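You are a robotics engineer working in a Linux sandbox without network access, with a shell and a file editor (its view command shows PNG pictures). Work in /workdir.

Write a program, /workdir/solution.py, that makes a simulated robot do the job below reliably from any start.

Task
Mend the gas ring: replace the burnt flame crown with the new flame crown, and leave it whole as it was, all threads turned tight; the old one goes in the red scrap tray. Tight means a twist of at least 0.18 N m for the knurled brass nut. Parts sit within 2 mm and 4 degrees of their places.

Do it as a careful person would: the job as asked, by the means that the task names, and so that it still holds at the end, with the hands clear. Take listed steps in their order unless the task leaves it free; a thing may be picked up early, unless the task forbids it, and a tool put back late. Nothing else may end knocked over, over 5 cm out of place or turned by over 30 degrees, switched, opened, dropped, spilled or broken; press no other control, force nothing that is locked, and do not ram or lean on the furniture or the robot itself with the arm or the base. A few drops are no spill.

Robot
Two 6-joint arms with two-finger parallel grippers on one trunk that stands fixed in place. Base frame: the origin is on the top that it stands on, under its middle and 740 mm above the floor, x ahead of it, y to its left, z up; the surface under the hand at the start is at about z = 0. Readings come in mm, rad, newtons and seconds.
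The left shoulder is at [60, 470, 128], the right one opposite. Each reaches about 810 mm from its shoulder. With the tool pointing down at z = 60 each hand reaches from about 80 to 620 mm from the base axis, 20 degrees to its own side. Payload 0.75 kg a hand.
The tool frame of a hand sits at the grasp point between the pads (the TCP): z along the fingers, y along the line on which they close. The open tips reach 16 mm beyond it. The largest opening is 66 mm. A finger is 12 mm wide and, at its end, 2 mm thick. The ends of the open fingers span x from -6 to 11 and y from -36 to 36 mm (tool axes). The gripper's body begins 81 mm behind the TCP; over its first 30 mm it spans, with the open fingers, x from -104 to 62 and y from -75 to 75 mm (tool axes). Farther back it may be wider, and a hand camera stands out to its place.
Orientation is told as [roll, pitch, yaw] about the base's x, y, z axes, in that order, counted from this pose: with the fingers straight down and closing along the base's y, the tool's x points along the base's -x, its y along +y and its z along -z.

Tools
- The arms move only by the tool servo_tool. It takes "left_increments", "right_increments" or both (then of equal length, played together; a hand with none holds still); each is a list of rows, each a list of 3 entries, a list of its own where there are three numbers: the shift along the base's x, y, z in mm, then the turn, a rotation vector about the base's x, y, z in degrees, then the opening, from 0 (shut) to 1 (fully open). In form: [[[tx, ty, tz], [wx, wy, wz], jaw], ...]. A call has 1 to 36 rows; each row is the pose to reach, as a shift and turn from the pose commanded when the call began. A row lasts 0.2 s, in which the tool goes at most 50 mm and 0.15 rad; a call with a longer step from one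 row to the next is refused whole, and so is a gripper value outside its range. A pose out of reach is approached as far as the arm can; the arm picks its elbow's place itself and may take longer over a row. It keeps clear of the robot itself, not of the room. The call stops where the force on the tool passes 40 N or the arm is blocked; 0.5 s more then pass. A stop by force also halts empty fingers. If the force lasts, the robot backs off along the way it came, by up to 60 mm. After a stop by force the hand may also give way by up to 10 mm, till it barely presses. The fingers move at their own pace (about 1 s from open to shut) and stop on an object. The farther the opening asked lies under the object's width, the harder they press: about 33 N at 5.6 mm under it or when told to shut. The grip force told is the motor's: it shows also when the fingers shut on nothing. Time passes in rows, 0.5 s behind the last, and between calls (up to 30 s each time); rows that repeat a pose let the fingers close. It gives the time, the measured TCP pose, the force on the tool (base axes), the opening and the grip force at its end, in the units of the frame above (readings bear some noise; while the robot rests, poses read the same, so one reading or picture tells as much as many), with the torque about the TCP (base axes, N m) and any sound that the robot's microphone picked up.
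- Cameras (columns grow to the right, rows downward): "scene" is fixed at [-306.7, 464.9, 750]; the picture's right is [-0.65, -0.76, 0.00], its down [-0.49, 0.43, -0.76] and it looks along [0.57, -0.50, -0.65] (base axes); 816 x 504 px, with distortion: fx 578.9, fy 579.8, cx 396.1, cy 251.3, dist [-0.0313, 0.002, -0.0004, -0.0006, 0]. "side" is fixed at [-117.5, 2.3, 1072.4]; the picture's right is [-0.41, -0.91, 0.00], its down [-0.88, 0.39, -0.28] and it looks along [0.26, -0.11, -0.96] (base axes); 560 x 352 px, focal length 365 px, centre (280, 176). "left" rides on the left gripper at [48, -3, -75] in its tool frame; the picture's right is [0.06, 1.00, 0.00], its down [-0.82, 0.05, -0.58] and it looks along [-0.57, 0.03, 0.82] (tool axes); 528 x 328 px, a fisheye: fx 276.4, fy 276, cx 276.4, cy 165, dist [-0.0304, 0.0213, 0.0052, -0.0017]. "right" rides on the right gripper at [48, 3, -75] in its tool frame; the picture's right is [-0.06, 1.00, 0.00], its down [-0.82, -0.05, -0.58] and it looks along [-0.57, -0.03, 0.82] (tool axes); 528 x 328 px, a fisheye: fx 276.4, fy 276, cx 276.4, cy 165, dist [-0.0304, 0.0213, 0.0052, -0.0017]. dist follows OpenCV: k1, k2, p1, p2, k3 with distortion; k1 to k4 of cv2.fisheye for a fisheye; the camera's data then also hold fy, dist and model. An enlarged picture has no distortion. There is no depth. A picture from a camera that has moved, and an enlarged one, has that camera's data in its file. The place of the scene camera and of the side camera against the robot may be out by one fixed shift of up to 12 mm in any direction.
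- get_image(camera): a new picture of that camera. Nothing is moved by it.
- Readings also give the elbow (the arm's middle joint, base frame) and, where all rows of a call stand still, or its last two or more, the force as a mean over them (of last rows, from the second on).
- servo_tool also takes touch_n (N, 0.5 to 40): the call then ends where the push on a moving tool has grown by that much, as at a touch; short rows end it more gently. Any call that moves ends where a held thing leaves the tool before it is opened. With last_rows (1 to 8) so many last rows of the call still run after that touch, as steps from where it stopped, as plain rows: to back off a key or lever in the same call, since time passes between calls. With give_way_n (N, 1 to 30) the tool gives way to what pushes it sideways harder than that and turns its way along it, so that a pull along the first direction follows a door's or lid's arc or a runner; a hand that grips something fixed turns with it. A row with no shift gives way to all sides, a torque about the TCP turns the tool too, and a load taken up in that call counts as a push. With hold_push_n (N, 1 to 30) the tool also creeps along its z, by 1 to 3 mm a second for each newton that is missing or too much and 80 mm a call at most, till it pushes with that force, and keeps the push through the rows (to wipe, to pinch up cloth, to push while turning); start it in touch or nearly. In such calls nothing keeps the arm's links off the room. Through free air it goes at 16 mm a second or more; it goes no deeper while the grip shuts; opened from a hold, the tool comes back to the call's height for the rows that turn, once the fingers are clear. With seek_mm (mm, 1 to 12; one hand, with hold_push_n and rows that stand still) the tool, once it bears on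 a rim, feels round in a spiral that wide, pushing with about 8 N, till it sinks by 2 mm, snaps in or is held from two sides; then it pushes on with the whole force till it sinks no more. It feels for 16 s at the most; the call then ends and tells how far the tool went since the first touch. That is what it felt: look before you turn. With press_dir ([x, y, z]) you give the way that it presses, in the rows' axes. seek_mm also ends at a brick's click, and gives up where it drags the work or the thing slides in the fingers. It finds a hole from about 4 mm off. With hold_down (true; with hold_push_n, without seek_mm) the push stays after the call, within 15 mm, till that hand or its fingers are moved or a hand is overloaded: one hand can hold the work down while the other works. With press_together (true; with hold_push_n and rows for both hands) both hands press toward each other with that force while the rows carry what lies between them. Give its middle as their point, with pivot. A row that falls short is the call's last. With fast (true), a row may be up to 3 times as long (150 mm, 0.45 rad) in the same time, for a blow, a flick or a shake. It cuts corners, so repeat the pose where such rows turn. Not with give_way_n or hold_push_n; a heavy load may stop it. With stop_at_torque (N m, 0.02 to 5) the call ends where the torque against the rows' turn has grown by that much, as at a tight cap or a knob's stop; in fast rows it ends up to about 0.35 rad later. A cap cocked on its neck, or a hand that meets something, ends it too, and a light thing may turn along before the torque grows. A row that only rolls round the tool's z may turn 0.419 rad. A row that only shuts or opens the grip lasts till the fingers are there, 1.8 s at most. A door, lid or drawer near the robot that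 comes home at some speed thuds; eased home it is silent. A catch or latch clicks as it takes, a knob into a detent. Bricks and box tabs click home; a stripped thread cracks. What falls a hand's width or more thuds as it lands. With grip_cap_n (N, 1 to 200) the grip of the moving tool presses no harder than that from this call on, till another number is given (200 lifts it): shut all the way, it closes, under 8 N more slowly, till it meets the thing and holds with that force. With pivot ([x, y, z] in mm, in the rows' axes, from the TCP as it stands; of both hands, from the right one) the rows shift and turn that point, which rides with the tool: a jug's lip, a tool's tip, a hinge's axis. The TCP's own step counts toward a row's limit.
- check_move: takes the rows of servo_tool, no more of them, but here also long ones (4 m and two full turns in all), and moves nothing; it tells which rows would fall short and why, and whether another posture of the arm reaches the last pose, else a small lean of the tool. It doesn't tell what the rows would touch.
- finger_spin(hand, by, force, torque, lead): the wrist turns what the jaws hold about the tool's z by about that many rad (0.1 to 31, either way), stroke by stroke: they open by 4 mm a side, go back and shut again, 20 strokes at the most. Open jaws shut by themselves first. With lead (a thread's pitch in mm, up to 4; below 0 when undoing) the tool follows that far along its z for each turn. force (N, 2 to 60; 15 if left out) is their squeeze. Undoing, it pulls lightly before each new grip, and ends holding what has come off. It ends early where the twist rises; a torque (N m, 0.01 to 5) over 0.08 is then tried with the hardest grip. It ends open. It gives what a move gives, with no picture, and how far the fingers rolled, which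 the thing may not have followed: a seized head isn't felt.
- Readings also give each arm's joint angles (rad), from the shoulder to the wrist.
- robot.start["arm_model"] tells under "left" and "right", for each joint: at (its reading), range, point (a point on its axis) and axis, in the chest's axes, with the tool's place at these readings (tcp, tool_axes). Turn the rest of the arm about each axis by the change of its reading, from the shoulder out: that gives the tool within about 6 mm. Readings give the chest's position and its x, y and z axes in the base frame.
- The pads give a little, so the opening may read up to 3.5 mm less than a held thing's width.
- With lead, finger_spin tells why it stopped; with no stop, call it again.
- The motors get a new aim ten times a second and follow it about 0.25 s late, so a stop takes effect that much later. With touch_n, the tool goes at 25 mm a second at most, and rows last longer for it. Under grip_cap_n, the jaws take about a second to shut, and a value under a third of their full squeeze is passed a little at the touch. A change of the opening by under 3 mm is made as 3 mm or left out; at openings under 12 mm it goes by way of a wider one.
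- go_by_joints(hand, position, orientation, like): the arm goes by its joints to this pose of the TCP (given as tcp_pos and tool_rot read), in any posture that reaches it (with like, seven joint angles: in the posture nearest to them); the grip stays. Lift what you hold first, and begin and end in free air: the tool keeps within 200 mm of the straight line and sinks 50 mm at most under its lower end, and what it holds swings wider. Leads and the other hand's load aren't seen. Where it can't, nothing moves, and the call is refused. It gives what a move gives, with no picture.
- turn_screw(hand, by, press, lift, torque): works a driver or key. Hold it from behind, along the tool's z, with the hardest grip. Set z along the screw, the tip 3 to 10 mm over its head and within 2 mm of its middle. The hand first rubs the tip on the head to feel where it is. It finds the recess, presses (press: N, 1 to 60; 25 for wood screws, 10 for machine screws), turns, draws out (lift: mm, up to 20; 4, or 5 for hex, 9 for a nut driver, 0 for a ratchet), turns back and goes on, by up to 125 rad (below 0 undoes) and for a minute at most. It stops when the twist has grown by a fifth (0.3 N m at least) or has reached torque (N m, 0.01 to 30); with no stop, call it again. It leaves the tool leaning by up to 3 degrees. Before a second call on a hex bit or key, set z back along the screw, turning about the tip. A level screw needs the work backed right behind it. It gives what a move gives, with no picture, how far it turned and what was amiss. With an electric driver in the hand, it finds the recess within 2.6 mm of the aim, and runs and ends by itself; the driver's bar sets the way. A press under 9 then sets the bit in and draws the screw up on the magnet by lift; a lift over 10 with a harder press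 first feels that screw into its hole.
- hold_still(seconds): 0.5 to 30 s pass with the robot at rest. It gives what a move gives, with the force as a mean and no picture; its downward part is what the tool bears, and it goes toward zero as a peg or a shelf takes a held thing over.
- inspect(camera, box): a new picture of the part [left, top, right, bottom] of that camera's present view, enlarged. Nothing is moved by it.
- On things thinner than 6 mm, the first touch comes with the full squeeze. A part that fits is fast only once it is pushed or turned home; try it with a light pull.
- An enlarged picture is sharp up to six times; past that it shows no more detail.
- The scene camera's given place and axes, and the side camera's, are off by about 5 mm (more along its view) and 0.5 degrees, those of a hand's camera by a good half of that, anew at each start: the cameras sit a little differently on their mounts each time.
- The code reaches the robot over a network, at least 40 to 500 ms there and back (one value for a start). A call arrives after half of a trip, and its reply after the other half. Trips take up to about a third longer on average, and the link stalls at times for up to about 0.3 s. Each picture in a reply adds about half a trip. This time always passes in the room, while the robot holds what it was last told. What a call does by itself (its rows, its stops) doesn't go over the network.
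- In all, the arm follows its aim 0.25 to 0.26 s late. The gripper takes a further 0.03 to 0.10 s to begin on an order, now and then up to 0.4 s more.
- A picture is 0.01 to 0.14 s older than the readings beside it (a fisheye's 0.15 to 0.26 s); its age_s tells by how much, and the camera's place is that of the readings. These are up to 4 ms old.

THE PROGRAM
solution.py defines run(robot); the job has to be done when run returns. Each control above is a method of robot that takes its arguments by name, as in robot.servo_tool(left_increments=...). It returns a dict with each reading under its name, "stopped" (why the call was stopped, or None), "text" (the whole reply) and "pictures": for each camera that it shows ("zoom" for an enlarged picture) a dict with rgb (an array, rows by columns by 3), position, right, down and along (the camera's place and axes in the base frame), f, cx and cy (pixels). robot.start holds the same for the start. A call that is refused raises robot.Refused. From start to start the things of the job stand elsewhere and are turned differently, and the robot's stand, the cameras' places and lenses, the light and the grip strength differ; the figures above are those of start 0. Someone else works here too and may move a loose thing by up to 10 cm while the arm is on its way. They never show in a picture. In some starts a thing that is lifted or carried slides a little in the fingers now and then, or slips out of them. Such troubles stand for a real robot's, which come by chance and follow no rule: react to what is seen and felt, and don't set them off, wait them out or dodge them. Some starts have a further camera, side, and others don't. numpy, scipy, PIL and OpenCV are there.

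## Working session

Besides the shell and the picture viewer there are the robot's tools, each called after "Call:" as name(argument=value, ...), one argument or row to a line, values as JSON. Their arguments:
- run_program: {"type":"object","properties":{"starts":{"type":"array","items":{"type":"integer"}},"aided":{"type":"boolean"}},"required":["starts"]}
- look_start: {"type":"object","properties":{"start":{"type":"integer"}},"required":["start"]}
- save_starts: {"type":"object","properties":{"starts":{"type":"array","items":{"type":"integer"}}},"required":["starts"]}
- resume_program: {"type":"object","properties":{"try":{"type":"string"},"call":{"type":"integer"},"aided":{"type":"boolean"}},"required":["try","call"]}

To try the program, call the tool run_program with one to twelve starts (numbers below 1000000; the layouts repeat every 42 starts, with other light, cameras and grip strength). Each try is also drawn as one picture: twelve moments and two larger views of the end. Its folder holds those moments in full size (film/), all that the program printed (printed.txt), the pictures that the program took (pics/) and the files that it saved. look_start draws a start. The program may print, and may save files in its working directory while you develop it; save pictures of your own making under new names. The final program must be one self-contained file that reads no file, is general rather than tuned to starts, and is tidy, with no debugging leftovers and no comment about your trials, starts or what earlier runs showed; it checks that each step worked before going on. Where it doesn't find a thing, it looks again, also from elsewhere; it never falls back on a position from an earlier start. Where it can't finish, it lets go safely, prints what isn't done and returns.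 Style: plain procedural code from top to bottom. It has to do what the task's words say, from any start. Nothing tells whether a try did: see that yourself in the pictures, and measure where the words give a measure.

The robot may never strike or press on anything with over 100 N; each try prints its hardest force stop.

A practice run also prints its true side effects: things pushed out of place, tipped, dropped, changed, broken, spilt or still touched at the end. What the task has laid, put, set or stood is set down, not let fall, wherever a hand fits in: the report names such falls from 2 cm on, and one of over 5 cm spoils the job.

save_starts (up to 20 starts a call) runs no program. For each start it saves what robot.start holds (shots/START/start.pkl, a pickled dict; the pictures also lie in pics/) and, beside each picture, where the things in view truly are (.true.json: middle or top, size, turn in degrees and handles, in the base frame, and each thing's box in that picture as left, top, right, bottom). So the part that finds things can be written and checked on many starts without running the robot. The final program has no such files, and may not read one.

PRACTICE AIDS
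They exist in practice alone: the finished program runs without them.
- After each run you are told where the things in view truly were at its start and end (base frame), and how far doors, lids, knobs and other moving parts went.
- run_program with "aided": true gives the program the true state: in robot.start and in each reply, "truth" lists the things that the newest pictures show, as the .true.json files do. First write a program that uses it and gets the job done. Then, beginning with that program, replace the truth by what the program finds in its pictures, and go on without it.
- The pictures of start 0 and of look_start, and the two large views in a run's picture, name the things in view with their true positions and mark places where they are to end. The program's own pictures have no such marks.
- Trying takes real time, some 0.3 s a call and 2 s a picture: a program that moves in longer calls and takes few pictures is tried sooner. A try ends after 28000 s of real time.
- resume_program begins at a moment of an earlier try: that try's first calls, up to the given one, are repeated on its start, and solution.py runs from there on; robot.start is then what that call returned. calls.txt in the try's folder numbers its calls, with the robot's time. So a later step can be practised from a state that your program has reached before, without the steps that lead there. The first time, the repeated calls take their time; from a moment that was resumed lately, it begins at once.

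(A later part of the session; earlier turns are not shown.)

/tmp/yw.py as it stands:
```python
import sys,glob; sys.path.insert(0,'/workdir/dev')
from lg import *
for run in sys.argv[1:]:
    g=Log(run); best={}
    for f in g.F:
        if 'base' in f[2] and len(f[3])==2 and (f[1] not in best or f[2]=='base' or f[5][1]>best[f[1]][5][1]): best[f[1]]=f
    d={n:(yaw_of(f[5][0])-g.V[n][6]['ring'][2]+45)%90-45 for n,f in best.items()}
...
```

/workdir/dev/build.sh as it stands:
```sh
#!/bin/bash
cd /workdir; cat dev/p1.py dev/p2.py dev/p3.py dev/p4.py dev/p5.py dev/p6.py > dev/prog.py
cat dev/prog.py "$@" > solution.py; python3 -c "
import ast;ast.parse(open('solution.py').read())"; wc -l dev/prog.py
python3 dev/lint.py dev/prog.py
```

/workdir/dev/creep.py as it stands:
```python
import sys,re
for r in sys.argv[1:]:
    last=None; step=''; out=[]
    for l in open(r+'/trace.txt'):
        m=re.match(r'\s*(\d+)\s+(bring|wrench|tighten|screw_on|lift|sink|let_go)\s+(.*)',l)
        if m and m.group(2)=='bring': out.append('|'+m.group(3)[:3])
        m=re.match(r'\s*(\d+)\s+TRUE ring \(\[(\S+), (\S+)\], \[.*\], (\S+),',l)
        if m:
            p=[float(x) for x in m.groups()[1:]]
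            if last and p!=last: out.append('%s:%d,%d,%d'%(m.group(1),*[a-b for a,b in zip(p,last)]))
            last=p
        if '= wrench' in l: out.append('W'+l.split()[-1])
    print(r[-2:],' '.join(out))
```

View /tmp/m.png

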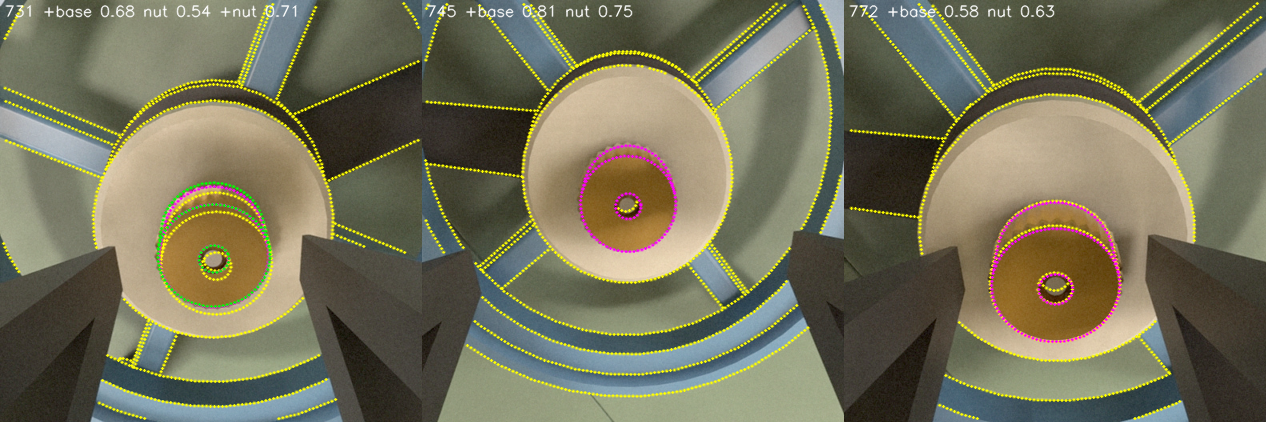

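```bash
cd /workdir; export OPENBLAS_NUM_THREADS=1; sed -i "s/assembly(state,w\[1:\])\[0\]/assembly(dict(state,reading=s.job(n)['reading']),w[1:])[0]/" dev/lg.py
sed -i "s/^    bad=.*/    H={h:[v for n,v in d.items() if g.V[n][2]==h] for h in HANDS}/; s/^    print(run.*/    print(run[5:],*['%s %.1f..%.1f'%(h,min(v),max(v)) for h,v in H.items() if v],end=' | ')/" /tmp/yw.py; python3 /tmp/yw.py runs/036_start65 runs/037_start{105,86} runs/034_start63; echo; dev/build.sh dev/debug.py; rm -rf runs/0[012]*
```

```text
036_start65 left 0.2..1.0 right -5.9..-5.4 | 037_start105 left -5.6..-4.8 right 6.5..6.6 | 037_start86 left -2.2..-1.8 right -8.2..-7.4 | 034_start63 left -5.2..-4.7 right -0.8..7.0 | 
1218 dev/prog.py
unused: ['run'] long lines: []
```

Call:
run_program(
  starts=[103,111,96,98,127,90,94,100],
  aided=true,
)

```text
start 103: the program ran to its end; ended at 990 s after 783 calls; force stops 0; side effects: none; picture: runs/038_start103/film.png
truly, at the start (base frame, mm): cast iron gas ring middle [313.0, -99.0, 41.0], turned -119.0 degrees; new flame crown middle [275.0, 178.0, 7.0], turned 151.0 degrees; enamel burner cap middle [333.0, -64.0, 65.0], turned -119.0 degrees; pan support middle [333.0, -64.0, 75.0], turned -119.0 degrees; knurled brass nut middle [333.0, -64.0, 76.0], turned -119.0 degrees; burnt flame crown middle [333.0, -64.0, 53.0], turned -119.0 degrees; scrap top [295.0, -396.0, 4.0], turned -60.0 degrees; leaflet middle [586.0, -155.0, 133.0], turned -88.0 degrees; red scrap tray middle [295.0, -396.0, 13.0], turned -60.0 degrees
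truly, at the end (base frame, mm): cast iron gas ring middle [313.0, -100.0, 41.0], turned -119.0 degrees; new flame crown middle [333.0, -66.0, 53.0], turned 121.0 degrees; enamel burner cap middle [332.0, -65.0, 64.0], turned -149.0 degrees; pan support middle [332.0, -66.0, 75.0], turned -120.0 degrees; knurled brass nut middle [332.0, -65.0, 75.0], turned 162.0 degrees; burnt flame crown middle [296.0, -395.0, 11.0], turned -149.0 degrees; scrap top [295.0, -396.0, 4.0], turned -60.0 degrees; red scrap tray middle [295.0, -396.0, 13.0], turned -60.0 degrees; leaflet middle [586.0, -155.0, 133.0], turned -88.0 degrees
The gas ring is mended.
calls 783 cpu 46

start 111: the program ran to its end; ended at 1169 s after 822 calls; force stops 0; side effects: none; picture: runs/038_start111/film.png
truly, at the start (base frame, mm): cast iron gas ring middle [288.0, -96.0, 41.0], turned -36.0 degrees; new flame crown middle [271.0, 300.0, 7.0], turned -124.0 degrees; enamel burner cap middle [256.0, -73.0, 65.0], turned -36.0 degrees; pan support middle [256.0, -73.0, 75.0], turned -36.0 degrees; knurled brass nut middle [256.0, -73.0, 76.0], turned -36.0 degrees; burnt flame crown middle [256.0, -73.0, 53.0], turned -36.0 degrees; scrap top [361.0, -422.0, 4.0], turned -116.0 degrees; red scrap tray middle [361.0, -422.0, 13.0], turned -116.0 degrees; leaflet middle [606.0, -30.0, 133.0], turned -96.0 degrees
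truly, at the end (base frame, mm): cast iron gas ring middle [288.0, -97.0, 41.0], turned -36.0 degrees; new flame crown middle [256.0, -74.0, 53.0], turned -156.0 degrees; enamel burner cap middle [255.0, -73.0, 64.0], turned -31.0 degrees; pan support middle [255.0, -73.0, 75.0], turned -36.0 degrees; knurled brass nut middle [255.0, -73.0, 75.0], turned -177.0 degrees; burnt flame crown middle [360.0, -418.0, 11.0], turned -87.0 degrees; scrap top [360.0, -418.0, 4.0], turned -116.0 degrees; red scrap tray middle [360.0, -418.0, 13.0], turned -116.0 degrees; short mould end middle [360.0, 582.0, 35.0], turned 0.0 degrees; draining block middle [360.0, 610.0, 10.0], turned -90.0 degrees; short mould end middle [360.0, 638.0, 35.0], turned 0.0 degrees
The gas ring is mended.
calls 822 cpu 48

start 96: the program ran to its end; ended at 1386 s after 825 calls; force stops 0; side effects: none; picture: runs/038_start96/film.png
truly, at the start (base frame, mm): cast iron gas ring middle [266.0, 20.0, 41.0], turned -64.0 degrees; new flame crown middle [363.0, 305.0, 7.0], turned -120.0 degrees; enamel burner cap middle [248.0, 56.0, 65.0], turned -64.0 degrees; pan support middle [248.0, 56.0, 75.0], turned -64.0 degrees; knurled brass nut middle [248.0, 56.0, 76.0], turned -64.0 degrees; burnt flame crown middle [248.0, 56.0, 53.0], turned -64.0 degrees; scrap top [234.0, -285.0, 4.0], turned -94.0 degrees; leaflet middle [565.0, -135.0, 133.0], turned -88.0 degrees; red scrap tray middle [234.0, -285.0, 13.0], turned -94.0 degrees; short mould end middle [360.0, 582.0, 35.0], turned 0.0 degrees
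truly, at the end (base frame, mm): cast iron gas ring middle [260.0, 29.0, 41.0], turned -65.0 degrees; new flame crown middle [243.0, 66.0, 53.0], turned -158.0 degrees; enamel burner cap middle [243.0, 66.0, 64.0], turned -76.0 degrees; pan support middle [243.0, 66.0, 75.0], turned -65.0 degrees; knurled brass nut middle [243.0, 66.0, 75.0], turned -166.0 degrees; burnt flame crown middle [233.0, -286.0, 11.0], turned -80.0 degrees; scrap top [234.0, -285.0, 4.0], turned -94.0 degrees; red scrap tray middle [234.0, -285.0, 13.0], turned -94.0 degrees; short mould end middle [360.0, 582.0, 35.0], turned 0.0 degrees; draining block middle [360.0, 610.0, 10.0], turned -90.0 degrees; short mould end middle [360.0, 638.0, 35.0], turned 0.0 degrees; leaflet middle [565.0, -135.0, 133.0], turned -88.0 degrees
The gas ring is mended.
calls 825 cpu 49

start 98: the program ran to its end; ended at 1046 s after 827 calls; force stops 0; side effects: none; picture: runs/038_start98/film.png
truly, at the start (base frame, mm): cast iron gas ring middle [277.0, -18.0, 41.0], turned -68.0 degrees; new flame crown middle [196.0, 410.0, 7.0], turned 12.0 degrees; enamel burner cap middle [262.0, 19.0, 65.0], turned -68.0 degrees; pan support middle [262.0, 19.0, 75.0], turned -68.0 degrees; knurled brass nut middle [262.0, 19.0, 76.0], turned -68.0 degrees; burnt flame crown middle [262.0, 19.0, 53.0], turned -68.0 degrees; scrap top [241.0, -357.0, 4.0], turned -107.0 degrees; leaflet middle [561.0, -92.0, 133.0], turned -79.0 degrees; red scrap tray middle [241.0, -357.0, 13.0], turned -107.0 degrees; short mould end middle [360.0, 532.0, 35.0], turned 0.0 degrees
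truly, at the end (base frame, mm): cast iron gas ring middle [277.0, -17.0, 41.0], turned -68.0 degrees; new flame crown middle [262.0, 20.0, 53.0], turned -23.0 degrees; enamel burner cap middle [262.0, 20.0, 64.0], turned -86.0 degrees; pan support middle [262.0, 20.0, 75.0], turned -68.0 degrees; knurled brass nut middle [262.0, 20.0, 75.0], turned 171.0 degrees; burnt flame crown middle [240.0, -357.0, 11.0], turned -107.0 degrees; scrap top [241.0, -357.0, 4.0], turned -107.0 degrees; red scrap tray middle [241.0, -357.0, 13.0], turned -107.0 degrees; short mould end middle [360.0, 532.0, 35.0], turned 0.0 degrees; short mould end middle [360.0, 588.0, 35.0], turned 0.0 degrees; draining block middle [360.0, 560.0, 10.0], turned -90.0 degrees; leaflet middle [561.0, -92.0, 133.0], turned -79.0 degrees
The gas ring is mended.
calls 827 cpu 55

start 127: the program ran to its end; ended at 1162 s after 980 calls; force stops 0; side effects: none; picture: runs/038_start127/film.png
truly, at the start (base frame, mm): cast iron gas ring middle [280.0, -131.0, 41.0], turned -98.0 degrees; new flame crown middle [109.0, 45.0, 7.0], turned 32.0 degrees; enamel burner cap middle [286.0, -91.0, 65.0], turned -98.0 degrees; pan support middle [286.0, -91.0, 75.0], turned -98.0 degrees; knurled brass nut middle [286.0, -91.0, 76.0], turned -98.0 degrees; burnt flame crown middle [286.0, -91.0, 53.0], turned -98.0 degrees; scrap top [260.0, -417.0, 4.0], turned -100.0 degrees; short mould end middle [310.0, 582.0, 35.0], turned 0.0 degrees; short mould end middle [310.0, 638.0, 35.0], turned 0.0 degrees; red scrap tray middle [260.0, -417.0, 13.0], turned -100.0 degrees; draining block middle [310.0, 610.0, 10.0], turned -90.0 degrees; leaflet middle [532.0, -10.0, 133.0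], turned -93.0 degrees
truly, at the end (base frame, mm): cast iron gas ring middle [278.0, -133.0, 41.0], turned -98.0 degrees; new flame crown middle [284.0, -93.0, 53.0], turned 22.0 degrees; enamel burner cap middle [284.0, -93.0, 64.0], turned -116.0 degrees; pan support middle [282.0, -94.0, 75.0], turned -98.0 degrees; knurled brass nut middle [284.0, -93.0, 75.0], turned 154.0 degrees; burnt flame crown middle [258.0, -414.0, 11.0], turned -143.0 degrees; scrap top [260.0, -417.0, 4.0], turned -100.0 degrees; red scrap tray middle [260.0, -417.0, 13.0], turned -100.0 degrees; short mould end middle [310.0, 582.0, 35.0], turned 0.0 degrees; draining block middle [310.0, 610.0, 10.0], turned -90.0 degrees; short mould end middle [310.0, 638.0, 35.0], turned 0.0 degrees
Bringing the cap to the table: the cap slipped out of the fingers.
Bringing the nut to the base: the nut is not where it was.
Bringing the support to the base: the support does not lie right.
The gas ring is mended.
calls 980 cpu 57

start 90: the program ran to its end; ended at 1039 s after 797 calls; force stops 0; side effects: none; picture: runs/038_start90/film.png
truly, at the start (base frame, mm): cast iron gas ring middle [291.0, -23.0, 41.0], turned -93.0 degrees; new flame crown middle [319.0, 269.0, 7.0], turned -146.0 degrees; enamel burner cap middle [293.0, 17.0, 65.0], turned -93.0 degrees; pan support middle [293.0, 17.0, 75.0], turned -93.0 degrees; knurled brass nut middle [293.0, 17.0, 76.0], turned -93.0 degrees; burnt flame crown middle [293.0, 17.0, 53.0], turned -93.0 degrees; scrap top [266.0, -338.0, 4.0], turned -54.0 degrees; red scrap tray middle [266.0, -338.0, 13.0], turned -54.0 degrees; leaflet middle [614.0, 35.0, 133.0], turned -90.0 degrees
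truly, at the end (base frame, mm): cast iron gas ring middle [290.0, -22.0, 41.0], turned -94.0 degrees; enamel burner cap middle [293.0, 18.0, 64.0], turned -49.0 degrees; pan support middle [292.0, 18.0, 75.0], turned -93.0 degrees; knurled brass nut middle [292.0, 18.0, 75.0], turned -54.0 degrees; burnt flame crown middle [265.0, -340.0, 11.0], turned -130.0 degrees; scrap top [266.0, -338.0, 4.0], turned -54.0 degrees; red scrap tray middle [266.0, -338.0, 13.0], turned -54.0 degrees; short mould end middle [360.0, 582.0, 35.0], turned 0.0 degrees; draining block middle [360.0, 610.0, 10.0], turned -90.0 degrees; short mould end middle [360.0, 638.0, 35.0], turned 0.0 degrees
The gas ring is mended.
calls 797 cpu 48

start 94: the program ran to its end; ended at 1179 s after 844 calls; force stops 0; side effects: none; picture: runs/038_start94/film.png
truly, at the start (base frame, mm): cast iron gas ring middle [279.0, -52.0, 41.0], turned -123.0 degrees; new flame crown middle [175.0, 206.0, 7.0], turned -48.0 degrees; enamel burner cap middle [301.0, -18.0, 65.0], turned -123.0 degrees; pan support middle [301.0, -18.0, 75.0], turned -123.0 degrees; knurled brass nut middle [301.0, -18.0, 76.0], turned -123.0 degrees; burnt flame crown middle [301.0, -18.0, 53.0], turned -123.0 degrees; scrap top [238.0, -374.0, 4.0], turned -75.0 degrees; leaflet middle [589.0, -185.0, 133.0], turned -88.0 degrees; red scrap tray middle [238.0, -374.0, 13.0], turned -75.0 degrees; short mould end middle [360.0, 482.0, 35.0], turned 0.0 degrees
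truly, at the end (base frame, mm): cast iron gas ring middle [276.0, -58.0, 41.0], turned -123.0 degrees; new flame crown middle [298.0, -23.0, 53.0], turned -48.0 degrees; enamel burner cap middle [298.0, -24.0, 64.0], turned 180.0 degrees; pan support middle [298.0, -25.0, 75.0], turned -123.0 degrees; knurled brass nut middle [298.0, -24.0, 75.0], turned 64.0 degrees; burnt flame crown middle [236.0, -374.0, 11.0], turned -149.0 degrees; scrap top [238.0, -374.0, 4.0], turned -75.0 degrees; red scrap tray middle [238.0, -374.0, 13.0], turned -75.0 degrees; short mould end middle [360.0, 482.0, 35.0], turned 0.0 degrees; short mould end middle [360.0, 538.0, 35.0], turned 0.0 degrees; draining block middle [360.0, 510.0, 10.0], turned -90.0 degrees; leaflet middle [589.0, -185.0, 133.0], turned -88.0 degrees
The gas ring is mended.
calls 844 cpu 50

start 100: the program ran to its end; ended at 1263 s after 899 calls; force stops 0; side effects: none; picture: runs/038_start100/film.png
truly, at the start (base frame, mm): cast iron gas ring middle [282.0, -27.0, 41.0], turned -135.0 degrees; new flame crown middle [491.0, 395.0, 7.0], turned -104.0 degrees; enamel burner cap middle [310.0, 2.0, 65.0], turned -135.0 degrees; pan support middle [310.0, 2.0, 75.0], turned -135.0 degrees; knurled brass nut middle [310.0, 2.0, 76.0], turned -135.0 degrees; burnt flame crown middle [310.0, 2.0, 53.0], turned -135.0 degrees; scrap top [226.0, -339.0, 4.0], turned -59.0 degrees; red scrap tray middle [226.0, -339.0, 13.0], turned -59.0 degrees; leaflet middle [603.0, -74.0, 133.0], turned -91.0 degrees
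truly, at the end (base frame, mm): cast iron gas ring middle [281.0, -25.0, 41.0], turned -135.0 degrees; new flame crown middle [309.0, 4.0, 53.0], turned -150.0 degrees; enamel burner cap middle [309.0, 3.0, 64.0], turned 176.0 degrees; pan support middle [308.0, 4.0, 75.0], turned -135.0 degrees; knurled brass nut middle [309.0, 3.0, 75.0], turned 134.0 degrees; burnt flame crown middle [225.0, -339.0, 11.0], turned -163.0 degrees; scrap top [226.0, -339.0, 4.0], turned -59.0 degrees; red scrap tray middle [226.0, -339.0, 13.0], turned -59.0 degrees; short mould end middle [360.0, 582.0, 35.0], turned 0.0 degrees; draining block middle [360.0, 610.0, 10.0], turned -90.0 degrees; short mould end middle [360.0, 638.0, 35.0], turned 0.0 degrees
The gas ring is mended.
calls 899 cpu 46
```

```bash
cd /workdir; export OPENBLAS_NUM_THREADS=1; n=$(grep -n "let_go  right support base" runs/038_start127/trace.txt | cut -d: -f1); for k in $n; do sed -n "$((k-9)),$((k+22))p" runs/038_start127/trace.txt | grep -v "fit +base\|trim\|jaw 7\|jaw 66\|back_off\|observe" | cut -c1-135; echo; done
```

```text
 860        TRUE support ([285.0, -94.0], [56.0, 97.0], -98.0, 1)
 861        TRUE support ([285.0, -95.0], [56.0, 94.0], -98.0, 0)
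 863        TRUE support ([285.0, -94.0], [56.0, 94.0], -98.0, 0)
 863    = sink 0.08
 865       fit support q 0.91 n 286 at [276.95 -92.82  56.47] yaw -104.5 moved [-0.09 -0.75  0.91 -1.59  0.09 -0.07]
 865       fit base q 0.86 n 233 at [274.96 -91.16  69.94] yaw -105.1 moved [-0.71  0.21 -0.35  0.   -0.59 -0.33]
 865    let_go  right support base
 867     jaw 19.7 -> 19.6 0.1 shift [-0.7  -1.1  -2.8  -0.49  0.43  0.05]
 869     settle [284.1 -61.5 123.4] 4 calls 2 left [-1.7  -1.   -2.4  -0.33  0.25 -0.1 ] F [-0.9 -1.9 -0.8]
 872      fit base q 0.89 n 446 at [274.68 -91.56  70.36] yaw -104.2 moved [ 0.08 -0.06 -0.32  0.27  0.04  0.06]
 872      fit support q 0.90 n 633 at [276.57 -93.04  56.6 ] yaw -103.8 moved [-0.67  0.21  0.14 -0.22 -0.72 -0.25]
 872      fit support q 0.89 n 637 at [276.62 -92.85  56.  ] yaw -103.8 moved [ 0.05  0.19  0.    0.   -0.    0.05]
 872      part support [ 0.73  1.31 56.  ] tilt 0.0 yaw 0.4 True ([285.0, -94.0], [56.0, 94.0], -98.0, 0)
 872   TROUBLE the support does not lie right
 878  bring  support base
 878   reach_round  right support 0
 880    choose_roll  right support 0 [,]
 880    = choose_roll 180
 881    settle [284.5 -60.8 135. ] 5 calls 0 left [-1.33  0.8  -2.31 -0.25 -0.18  0.4 ] F [-0.2 -0.5 -1.6]

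 958        TRUE support ([282.0, -93.0], [57.0, 101.0], -98.0, 2)
 959        TRUE support ([282.0, -93.0], [55.0, 100.0], -98.0, 2)
 960        TRUE support ([282.0, -94.0], [56.0, 94.0], -98.0, 0)
 962    = sink 0.12
 964       fit support q 0.90 n 284 at [273.41 -92.04  56.55] yaw -104.9 moved [-0.82 -0.64  1.06 -1.32  1.57 -0.06]
 964       fit base q 0.85 n 218 at [274.32 -91.17  69.98] yaw -105.1 moved [-0.58  0.49 -0.42 -0.13 -0.56 -0.09]
 964    let_go  right support base
 966     jaw 19.7 -> 19.6 0.2 shift [-0.5  -1.1  -0.2  -0.28  0.07 -0.03]
 968     settle [281.9 -60.2 127.2] 4 calls 2 left [-1.2   0.2  -0.3   0.14 -0.06 -0.21] F [ 0.3  1.  -2.9]
 971      fit base q 0.90 n 437 at [273.94 -91.86  69.62] yaw -104.4 moved [-0.02 -0.7  -0.29  0.91  0.04  0.01]
 971      fit support q 0.88 n 605 at [273.26 -93.12  56.85] yaw -104.2 moved [-0.    0.5   0.29 -0.93 -0.1  -0.04]
 971      fit support q 0.77 n 630 at [273.4  -92.83  56.  ] yaw -104.2 moved [ 0.13  0.29 -0.   -0.01  0.   -0.04]
 971      part support [ 0.09 -0.75 56.  ] tilt 0.0 yaw 0.2 True ([282.0, -94.0], [56.0, 94.0], -98.0, 0)
 971  clear_hands 
 977   park  right
 980    settle [ 260.  -359.9  266. ] 5 calls 2 left [ 0.9   0.9   0.56  0.05 -0.36  1.09] F [ 0.  -0.7  0.8]
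```

```bash
cd /workdir; export OPENBLAS_NUM_THREADS=1; awk '$1>=930 && $1<=962' runs/038_start127/trace.txt | grep -v "fit +base\|observe" | cut -c1-135 | tail -26; python3 dev/steps.py runs/038_start127 right 956 965 | cut -c1-165; python3 dev/lg.py 1.2 2 038_start127:970,971
```

```text
 936       TRUE support ([283.0, -93.0], [65.0, 106.0], -98.0, 1)
 937       TRUE support ([283.0, -95.0], [65.0, 107.0], -98.0, 1)
 938       TRUE support ([283.0, -92.0], [61.0, 102.0], -98.0, 1)
 940       TRUE support ([282.0, -94.0], [62.0, 102.0], -98.0, 1)
 941       TRUE support ([283.0, -96.0], [62.0, 104.0], -98.0, 1)
 942       TRUE support ([282.0, -91.0], [63.0, 106.0], -98.0, 1)
 943       TRUE support ([282.0, -93.0], [64.0, 105.0], -98.0, 1)
 944       TRUE support ([282.0, -94.0], [64.0, 105.0], -98.0, 1)
 945       TRUE support ([282.0, -95.0], [64.0, 105.0], -98.0, 1)
 946       TRUE support ([284.0, -94.0], [63.0, 106.0], -98.0, 1)
 947       TRUE support ([284.0, -93.0], [62.0, 106.0], -98.0, 2)
 948       TRUE support ([282.0, -93.0], [62.0, 105.0], -98.0, 1)
 949       TRUE support ([282.0, -94.0], [63.0, 105.0], -98.0, 1)
 951       TRUE support ([284.0, -92.0], [62.0, 106.0], -98.0, 2)
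 952       TRUE support ([284.0, -93.0], [62.0, 106.0], -98.0, 2)
 953       TRUE support ([283.0, -94.0], [63.0, 105.0], -98.0, 1)
 953    settle [282.5 -59.2 100.7] 0.4 calls 18 left [-0.01  0.28 -0.82 -0.06  0.56 -0.23] F [ 1.9  2.2 -4.3]
 953    sink  right [282.5 -59.2  91.7] 4
 954        TRUE support ([283.0, -93.0], [62.0, 106.0], -98.0, 1)
 955        TRUE support ([283.0, -94.0], [60.0, 103.0], -98.0, 1)
 956        TRUE support ([283.0, -93.0], [58.0, 102.0], -98.0, 2)
 957        TRUE support ([282.0, -93.0], [58.0, 101.0], -98.0, 2)
 958        TRUE support ([282.0, -93.0], [57.0, 101.0], -98.0, 2)
 959        TRUE support ([282.0, -93.0], [55.0, 100.0], -98.0, 2)
 960        TRUE support ([282.0, -94.0], [56.0, 94.0], -98.0, 0)
 962    = sink 0.12
956 1.2 3 cmd [ -0.1   0.1  -2.5   0.0   0.0   0.0] mov [  0.0   0.2  -1.3   0.1  -0.1  -0.0] F [  1.0   2.2  -2.4] 5.6
957 1.3 3 cmd [ -0.1  -0.0  -2.5  -0.0   0.0  -0.0] mov [ -0.6   0.0  -0.6   0.1   0.2  -0.1] F [  0.9   0.6  -3.3] 5.6
958 1.1 3 cmd [  0.4  -0.0  -2.5  -0.0  -0.1  -0.0] mov [  0.0   0.1  -0.5   0.2  -0.1   0.1] F [  0.4   2.6  -2.6] 5.6
959 1.3 3 cmd [  0.4  -0.1  -2.5  -0.0  -0.1  -0.0] mov [  0.4   0.3  -1.3   0.1  -0.1   0.1] F [  0.5   1.2  -2.6] 5.6
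960 1.1 3 cmd [  0.0  -0.0  -2.5   0.0   0.0   0.0] mov [  0.0  -0.3  -3.2   0.0  -0.1  -0.0] F [  1.2   3.1   3.2] 5.6
961 1.3 3 cmd [  0.0  -0.0  -2.5   0.0   0.0   0.0] mov [ -0.1   0.0   0.0   0.1  -0.0   0.0] F [  0.4   1.0   4.7] 5.6
962 1.3 3 cmd [  0.0  -0.0  -2.5   0.0   0.0   0.0] mov [  0.0   0.0  -0.1   0.1  -0.1  -0.0] F [  0.1   0.9   7.9] 5.6
965 1.8 3 cmd [  0.0   0.0   4.0   0.0   0.0   0.0] mov [  0.1   0.0   0.1   0.1  -0.0  -0.0] F [  0.5   1.6   1.6] 5.6
```

View /tmp/m.png

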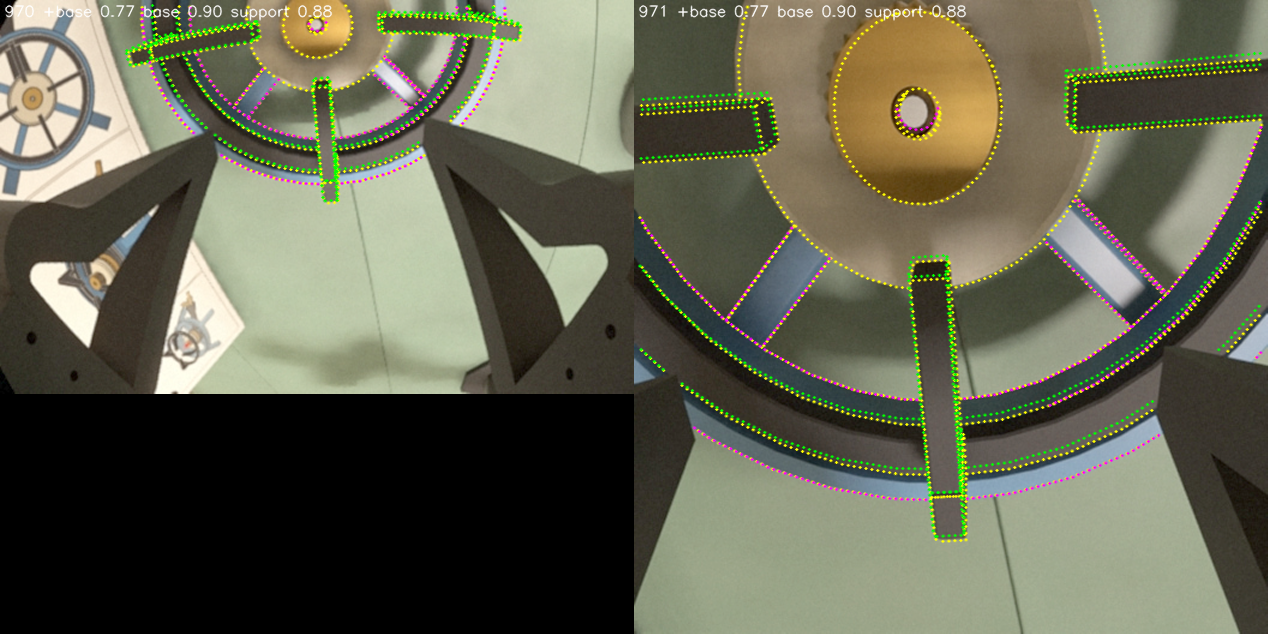

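```bash
cd /workdir; for r in runs/038_*; do echo -n "${r:14} "; grep "part support" $r/trace.txt | sed 's/.*part support \[ */[/; s/ *5[0-9]\.[0-9 ]*\] tilt.*yaw \([-0-9.]*\) .*/]/' | tr -s ' ' | tr '\n' ' '; echo; done; export OPENBLAS_NUM_THREADS=1; python3 dev/creep.py runs/038_* | cut -c1-170; python3 dev/tips.py runs/038_* | cut -c1-150
```

```text
100 [-0.05 -0.09] [-0.35 -0.46] [0.04 -0.48] [0.06 -0.52] [-0.7 -0.27] 
103 [-0.15 0.11] [-0.31 -0.47] [-0.67 -0.14] [-0.26 0.84] [0.21 -0.35] 
111 [-0. 0.24] [-0.44 0.44] [-0.21 0.45] [-0.02 0.67] [-0.21 0.3] 
127 [0.12 -0.41] [0.06 0.06] [0.08 -0.08] [0.14 0.79] [0.73 1.31] [0.71 1.42] [0.7 1.91] [0.77 1.35] [0.91 1.95] [0.09 -0.75] 
90 [-0.24 -0.] [-0.3 0.36] [-0.54 0.7] [0.09 0.78] [-0.29 0.38] 
94 [0.04 -0.15] [-0.43 -0.63] [-0.36 0.63] [-0.81 0.07] [0.59 0.9] 
96 [-0.25 0.29] [-0.13 -0.04] [-0.33 -0.08] [0.29 -0.85] [-0.23 0.47] 
98 [-0.35 -0.31] [-0.21 -0.1] [-0.23 0.3] [0.02 0.79] [-0.39 0.54] 
00 |sup |nut 112:0,1,0 113:-1,0,-1 W0.28 203:0,0,1 |cap |old |new |cap |nut 628:0,1,0 W0.38 W0.39 W0.37 |sup
03 |sup |nut W0.24 143:0,-1,0 |cap |old |new |cap |nut W0.37 W0.36 W0.40 |sup
11 |sup |nut W0.26 |cap |old 267:0,-1,0 |new |cap |nut W0.40 W0.34 W0.36 |sup
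27 |sup |nut 95:-1,0,0 106:0,-1,0 W0.21 |cap 232:-1,0,0 |cap 270:0,-1,0 |old |new |cap |nut |nut W0.39 W0.37 W0.32 |sup |sup
90 |sup |nut 94:0,0,-1 |cap 222:-1,0,0 223:0,1,1 |old |new |cap |nut 665:0,0,-1 W0.39 W0.39 W0.36 |sup
94 |sup |nut W0.26 134:-1,-2,0 144:-1,-1,0 214:0,-1,0 |cap |old |new |cap |nut 615:-1,-1,0 666:0,-1,0 703:0,1,0 W0.33 W0.37 743:0,-1,0 W0.36 |sup
96 |sup |nut 92:-1,0,0 W0.33 |cap |old |new |cap |nut 566:0,1,0 593:-1,1,0 602:-1,2,0 616:0,0,-1 625:-2,4,0 637:0,1,0 W0.40 712:-1,0,0 W0.33 W0.35 |sup
98 |sup |nut W0.32 |cap |old |new |cap |nut 626:0,1,0 W0.37 W0.37 W0.40 |sup
038_start100 open 24 low 0: 1.0(688b F-1) 1.5(781b F-0) | stroke 16 low 0: 2.4(139t F-0) 2.9(153t F-0) | step 52 low 0: 1.8(799b F1) 1.8(800b F-0)
038_start103 open 24 low 0: 2.2(677b F-0) 2.7(680b F0) | stroke 16 low 0: 4.0(602b F1) 4.1(136t F-0) | step 52 low 0: 1.9(689b F-1) 2.0(691b F1)
038_start111 open 24 low 0: 1.2(699b F1) 1.3(698b F1) | stroke 16 low 0: 2.6(652b F-0) 2.6(646b F0) | step 52 low 0: 1.6(682b F4) 1.6(683b F0)
038_start127 open 24 low 0: 1.8(109t F-0) 2.3(696b F0) | stroke 16 low 0: 2.5(694b F0) 2.6(701b F0) | step 52 low 0: 1.4(100t F-2) 1.5(95t F0)
038_start90 open 26 low 0: 2.4(96t F-0) 2.8(669b F-0) | stroke 19 low 0: 2.8(94t F0) 3.0(100t F1) | step 39 low 0: 2.1(664b F-0) 2.1(666b F-1)
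038_start94 open 25 low 0: 2.1(713b F1) 2.1(125t F-1) | stroke 17 low 0: 2.0(657b F0) 2.7(123t F1) | step 52 low 0: 2.3(107t F5) 2.3(108t F1)
038_start96 open 24 low 4: 0.3(693b F4) 0.5(690b F4) | stroke 16 low 0: 3.1(113t F2) 3.3(122t F2) | step 52 low 9: 0.4(685b F4) 0.4(686b F2)
038_start98 open 24 low 0: 1.6(720b F1) 1.7(719b F-0) | stroke 16 low 0: 2.2(646b F0) 2.8(638b F2) | step 52 low 0: 1.6(736b F0) 1.6(733b F2)
```

```bash
cd /workdir && ls && ls dev && cat dev/build.sh && wc -l dev/p*.py && ls runs
```

```text
dev
pics
runs
shots
solution.py
start0
an1.py
base.py
build.sh
bundle.py
creep.py
debug.py
ed.py
exp1.py
exp2.py
exp3.py
exp4.py
exp5.py
fit1.py
fit2.py
fit3.py
fit3.txt
fit4.py
fit5.py
fit6.py
flip.py
g6.pkl
geo.py
gf.json
heading.py
lg.py
lint.py
m1.png
margins.py
mkresume.py
mont.py
nuteval.py
nuth.py
nutset.py
obs3.pkl
obs4.pkl
offs.py
old
p1.py
p2.py
p3.py
p4.py
p5.py
p6.py
plot.py
prog.py
r.py
s.py
steps.py
sum.sh
supeval.py
t.py
table.py
tips.py
tobs.py
tspot.py
vis.py
#!/bin/bash
cd /workdir; cat dev/p1.py dev/p2.py dev/p3.py dev/p4.py dev/p5.py dev/p6.py > dev/prog.py
cat dev/prog.py "$@" > solution.py; python3 -c "
import ast;ast.parse(open('solution.py').read())"; wc -l dev/prog.py
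python3 dev/lint.py dev/prog.py
   112 dev/p1.py
    61 dev/p2.py
   188 dev/p3.py
   184 dev/p4.py
   254 dev/p5.py
   419 dev/p6.py
    25 dev/plot.py
  1218 dev/prog.py
  2461 total
030_start0
030_start8
031_start0
031_start8
032_start15
032_start2
033_start16
033_start26
033_start3
033_start4
033_start5
033_start6
034_start49
034_start51
034_start52
034_start53
034_start54
034_start55
034_start59
034_start60
034_start63
034_start64
036_start56
036_start59
036_start61
036_start62
036_start65
036_start66
036_start67
036_start69
036_start70
036_start71
037_start103
037_start105
037_start109
037_start111
037_start113
037_start84
037_start85
037_start86
037_start88
037_start92
037_start96
037_start99
038_start100
038_start103
038_start111
038_start127
038_start90
038_start94
038_start96
038_start98
```

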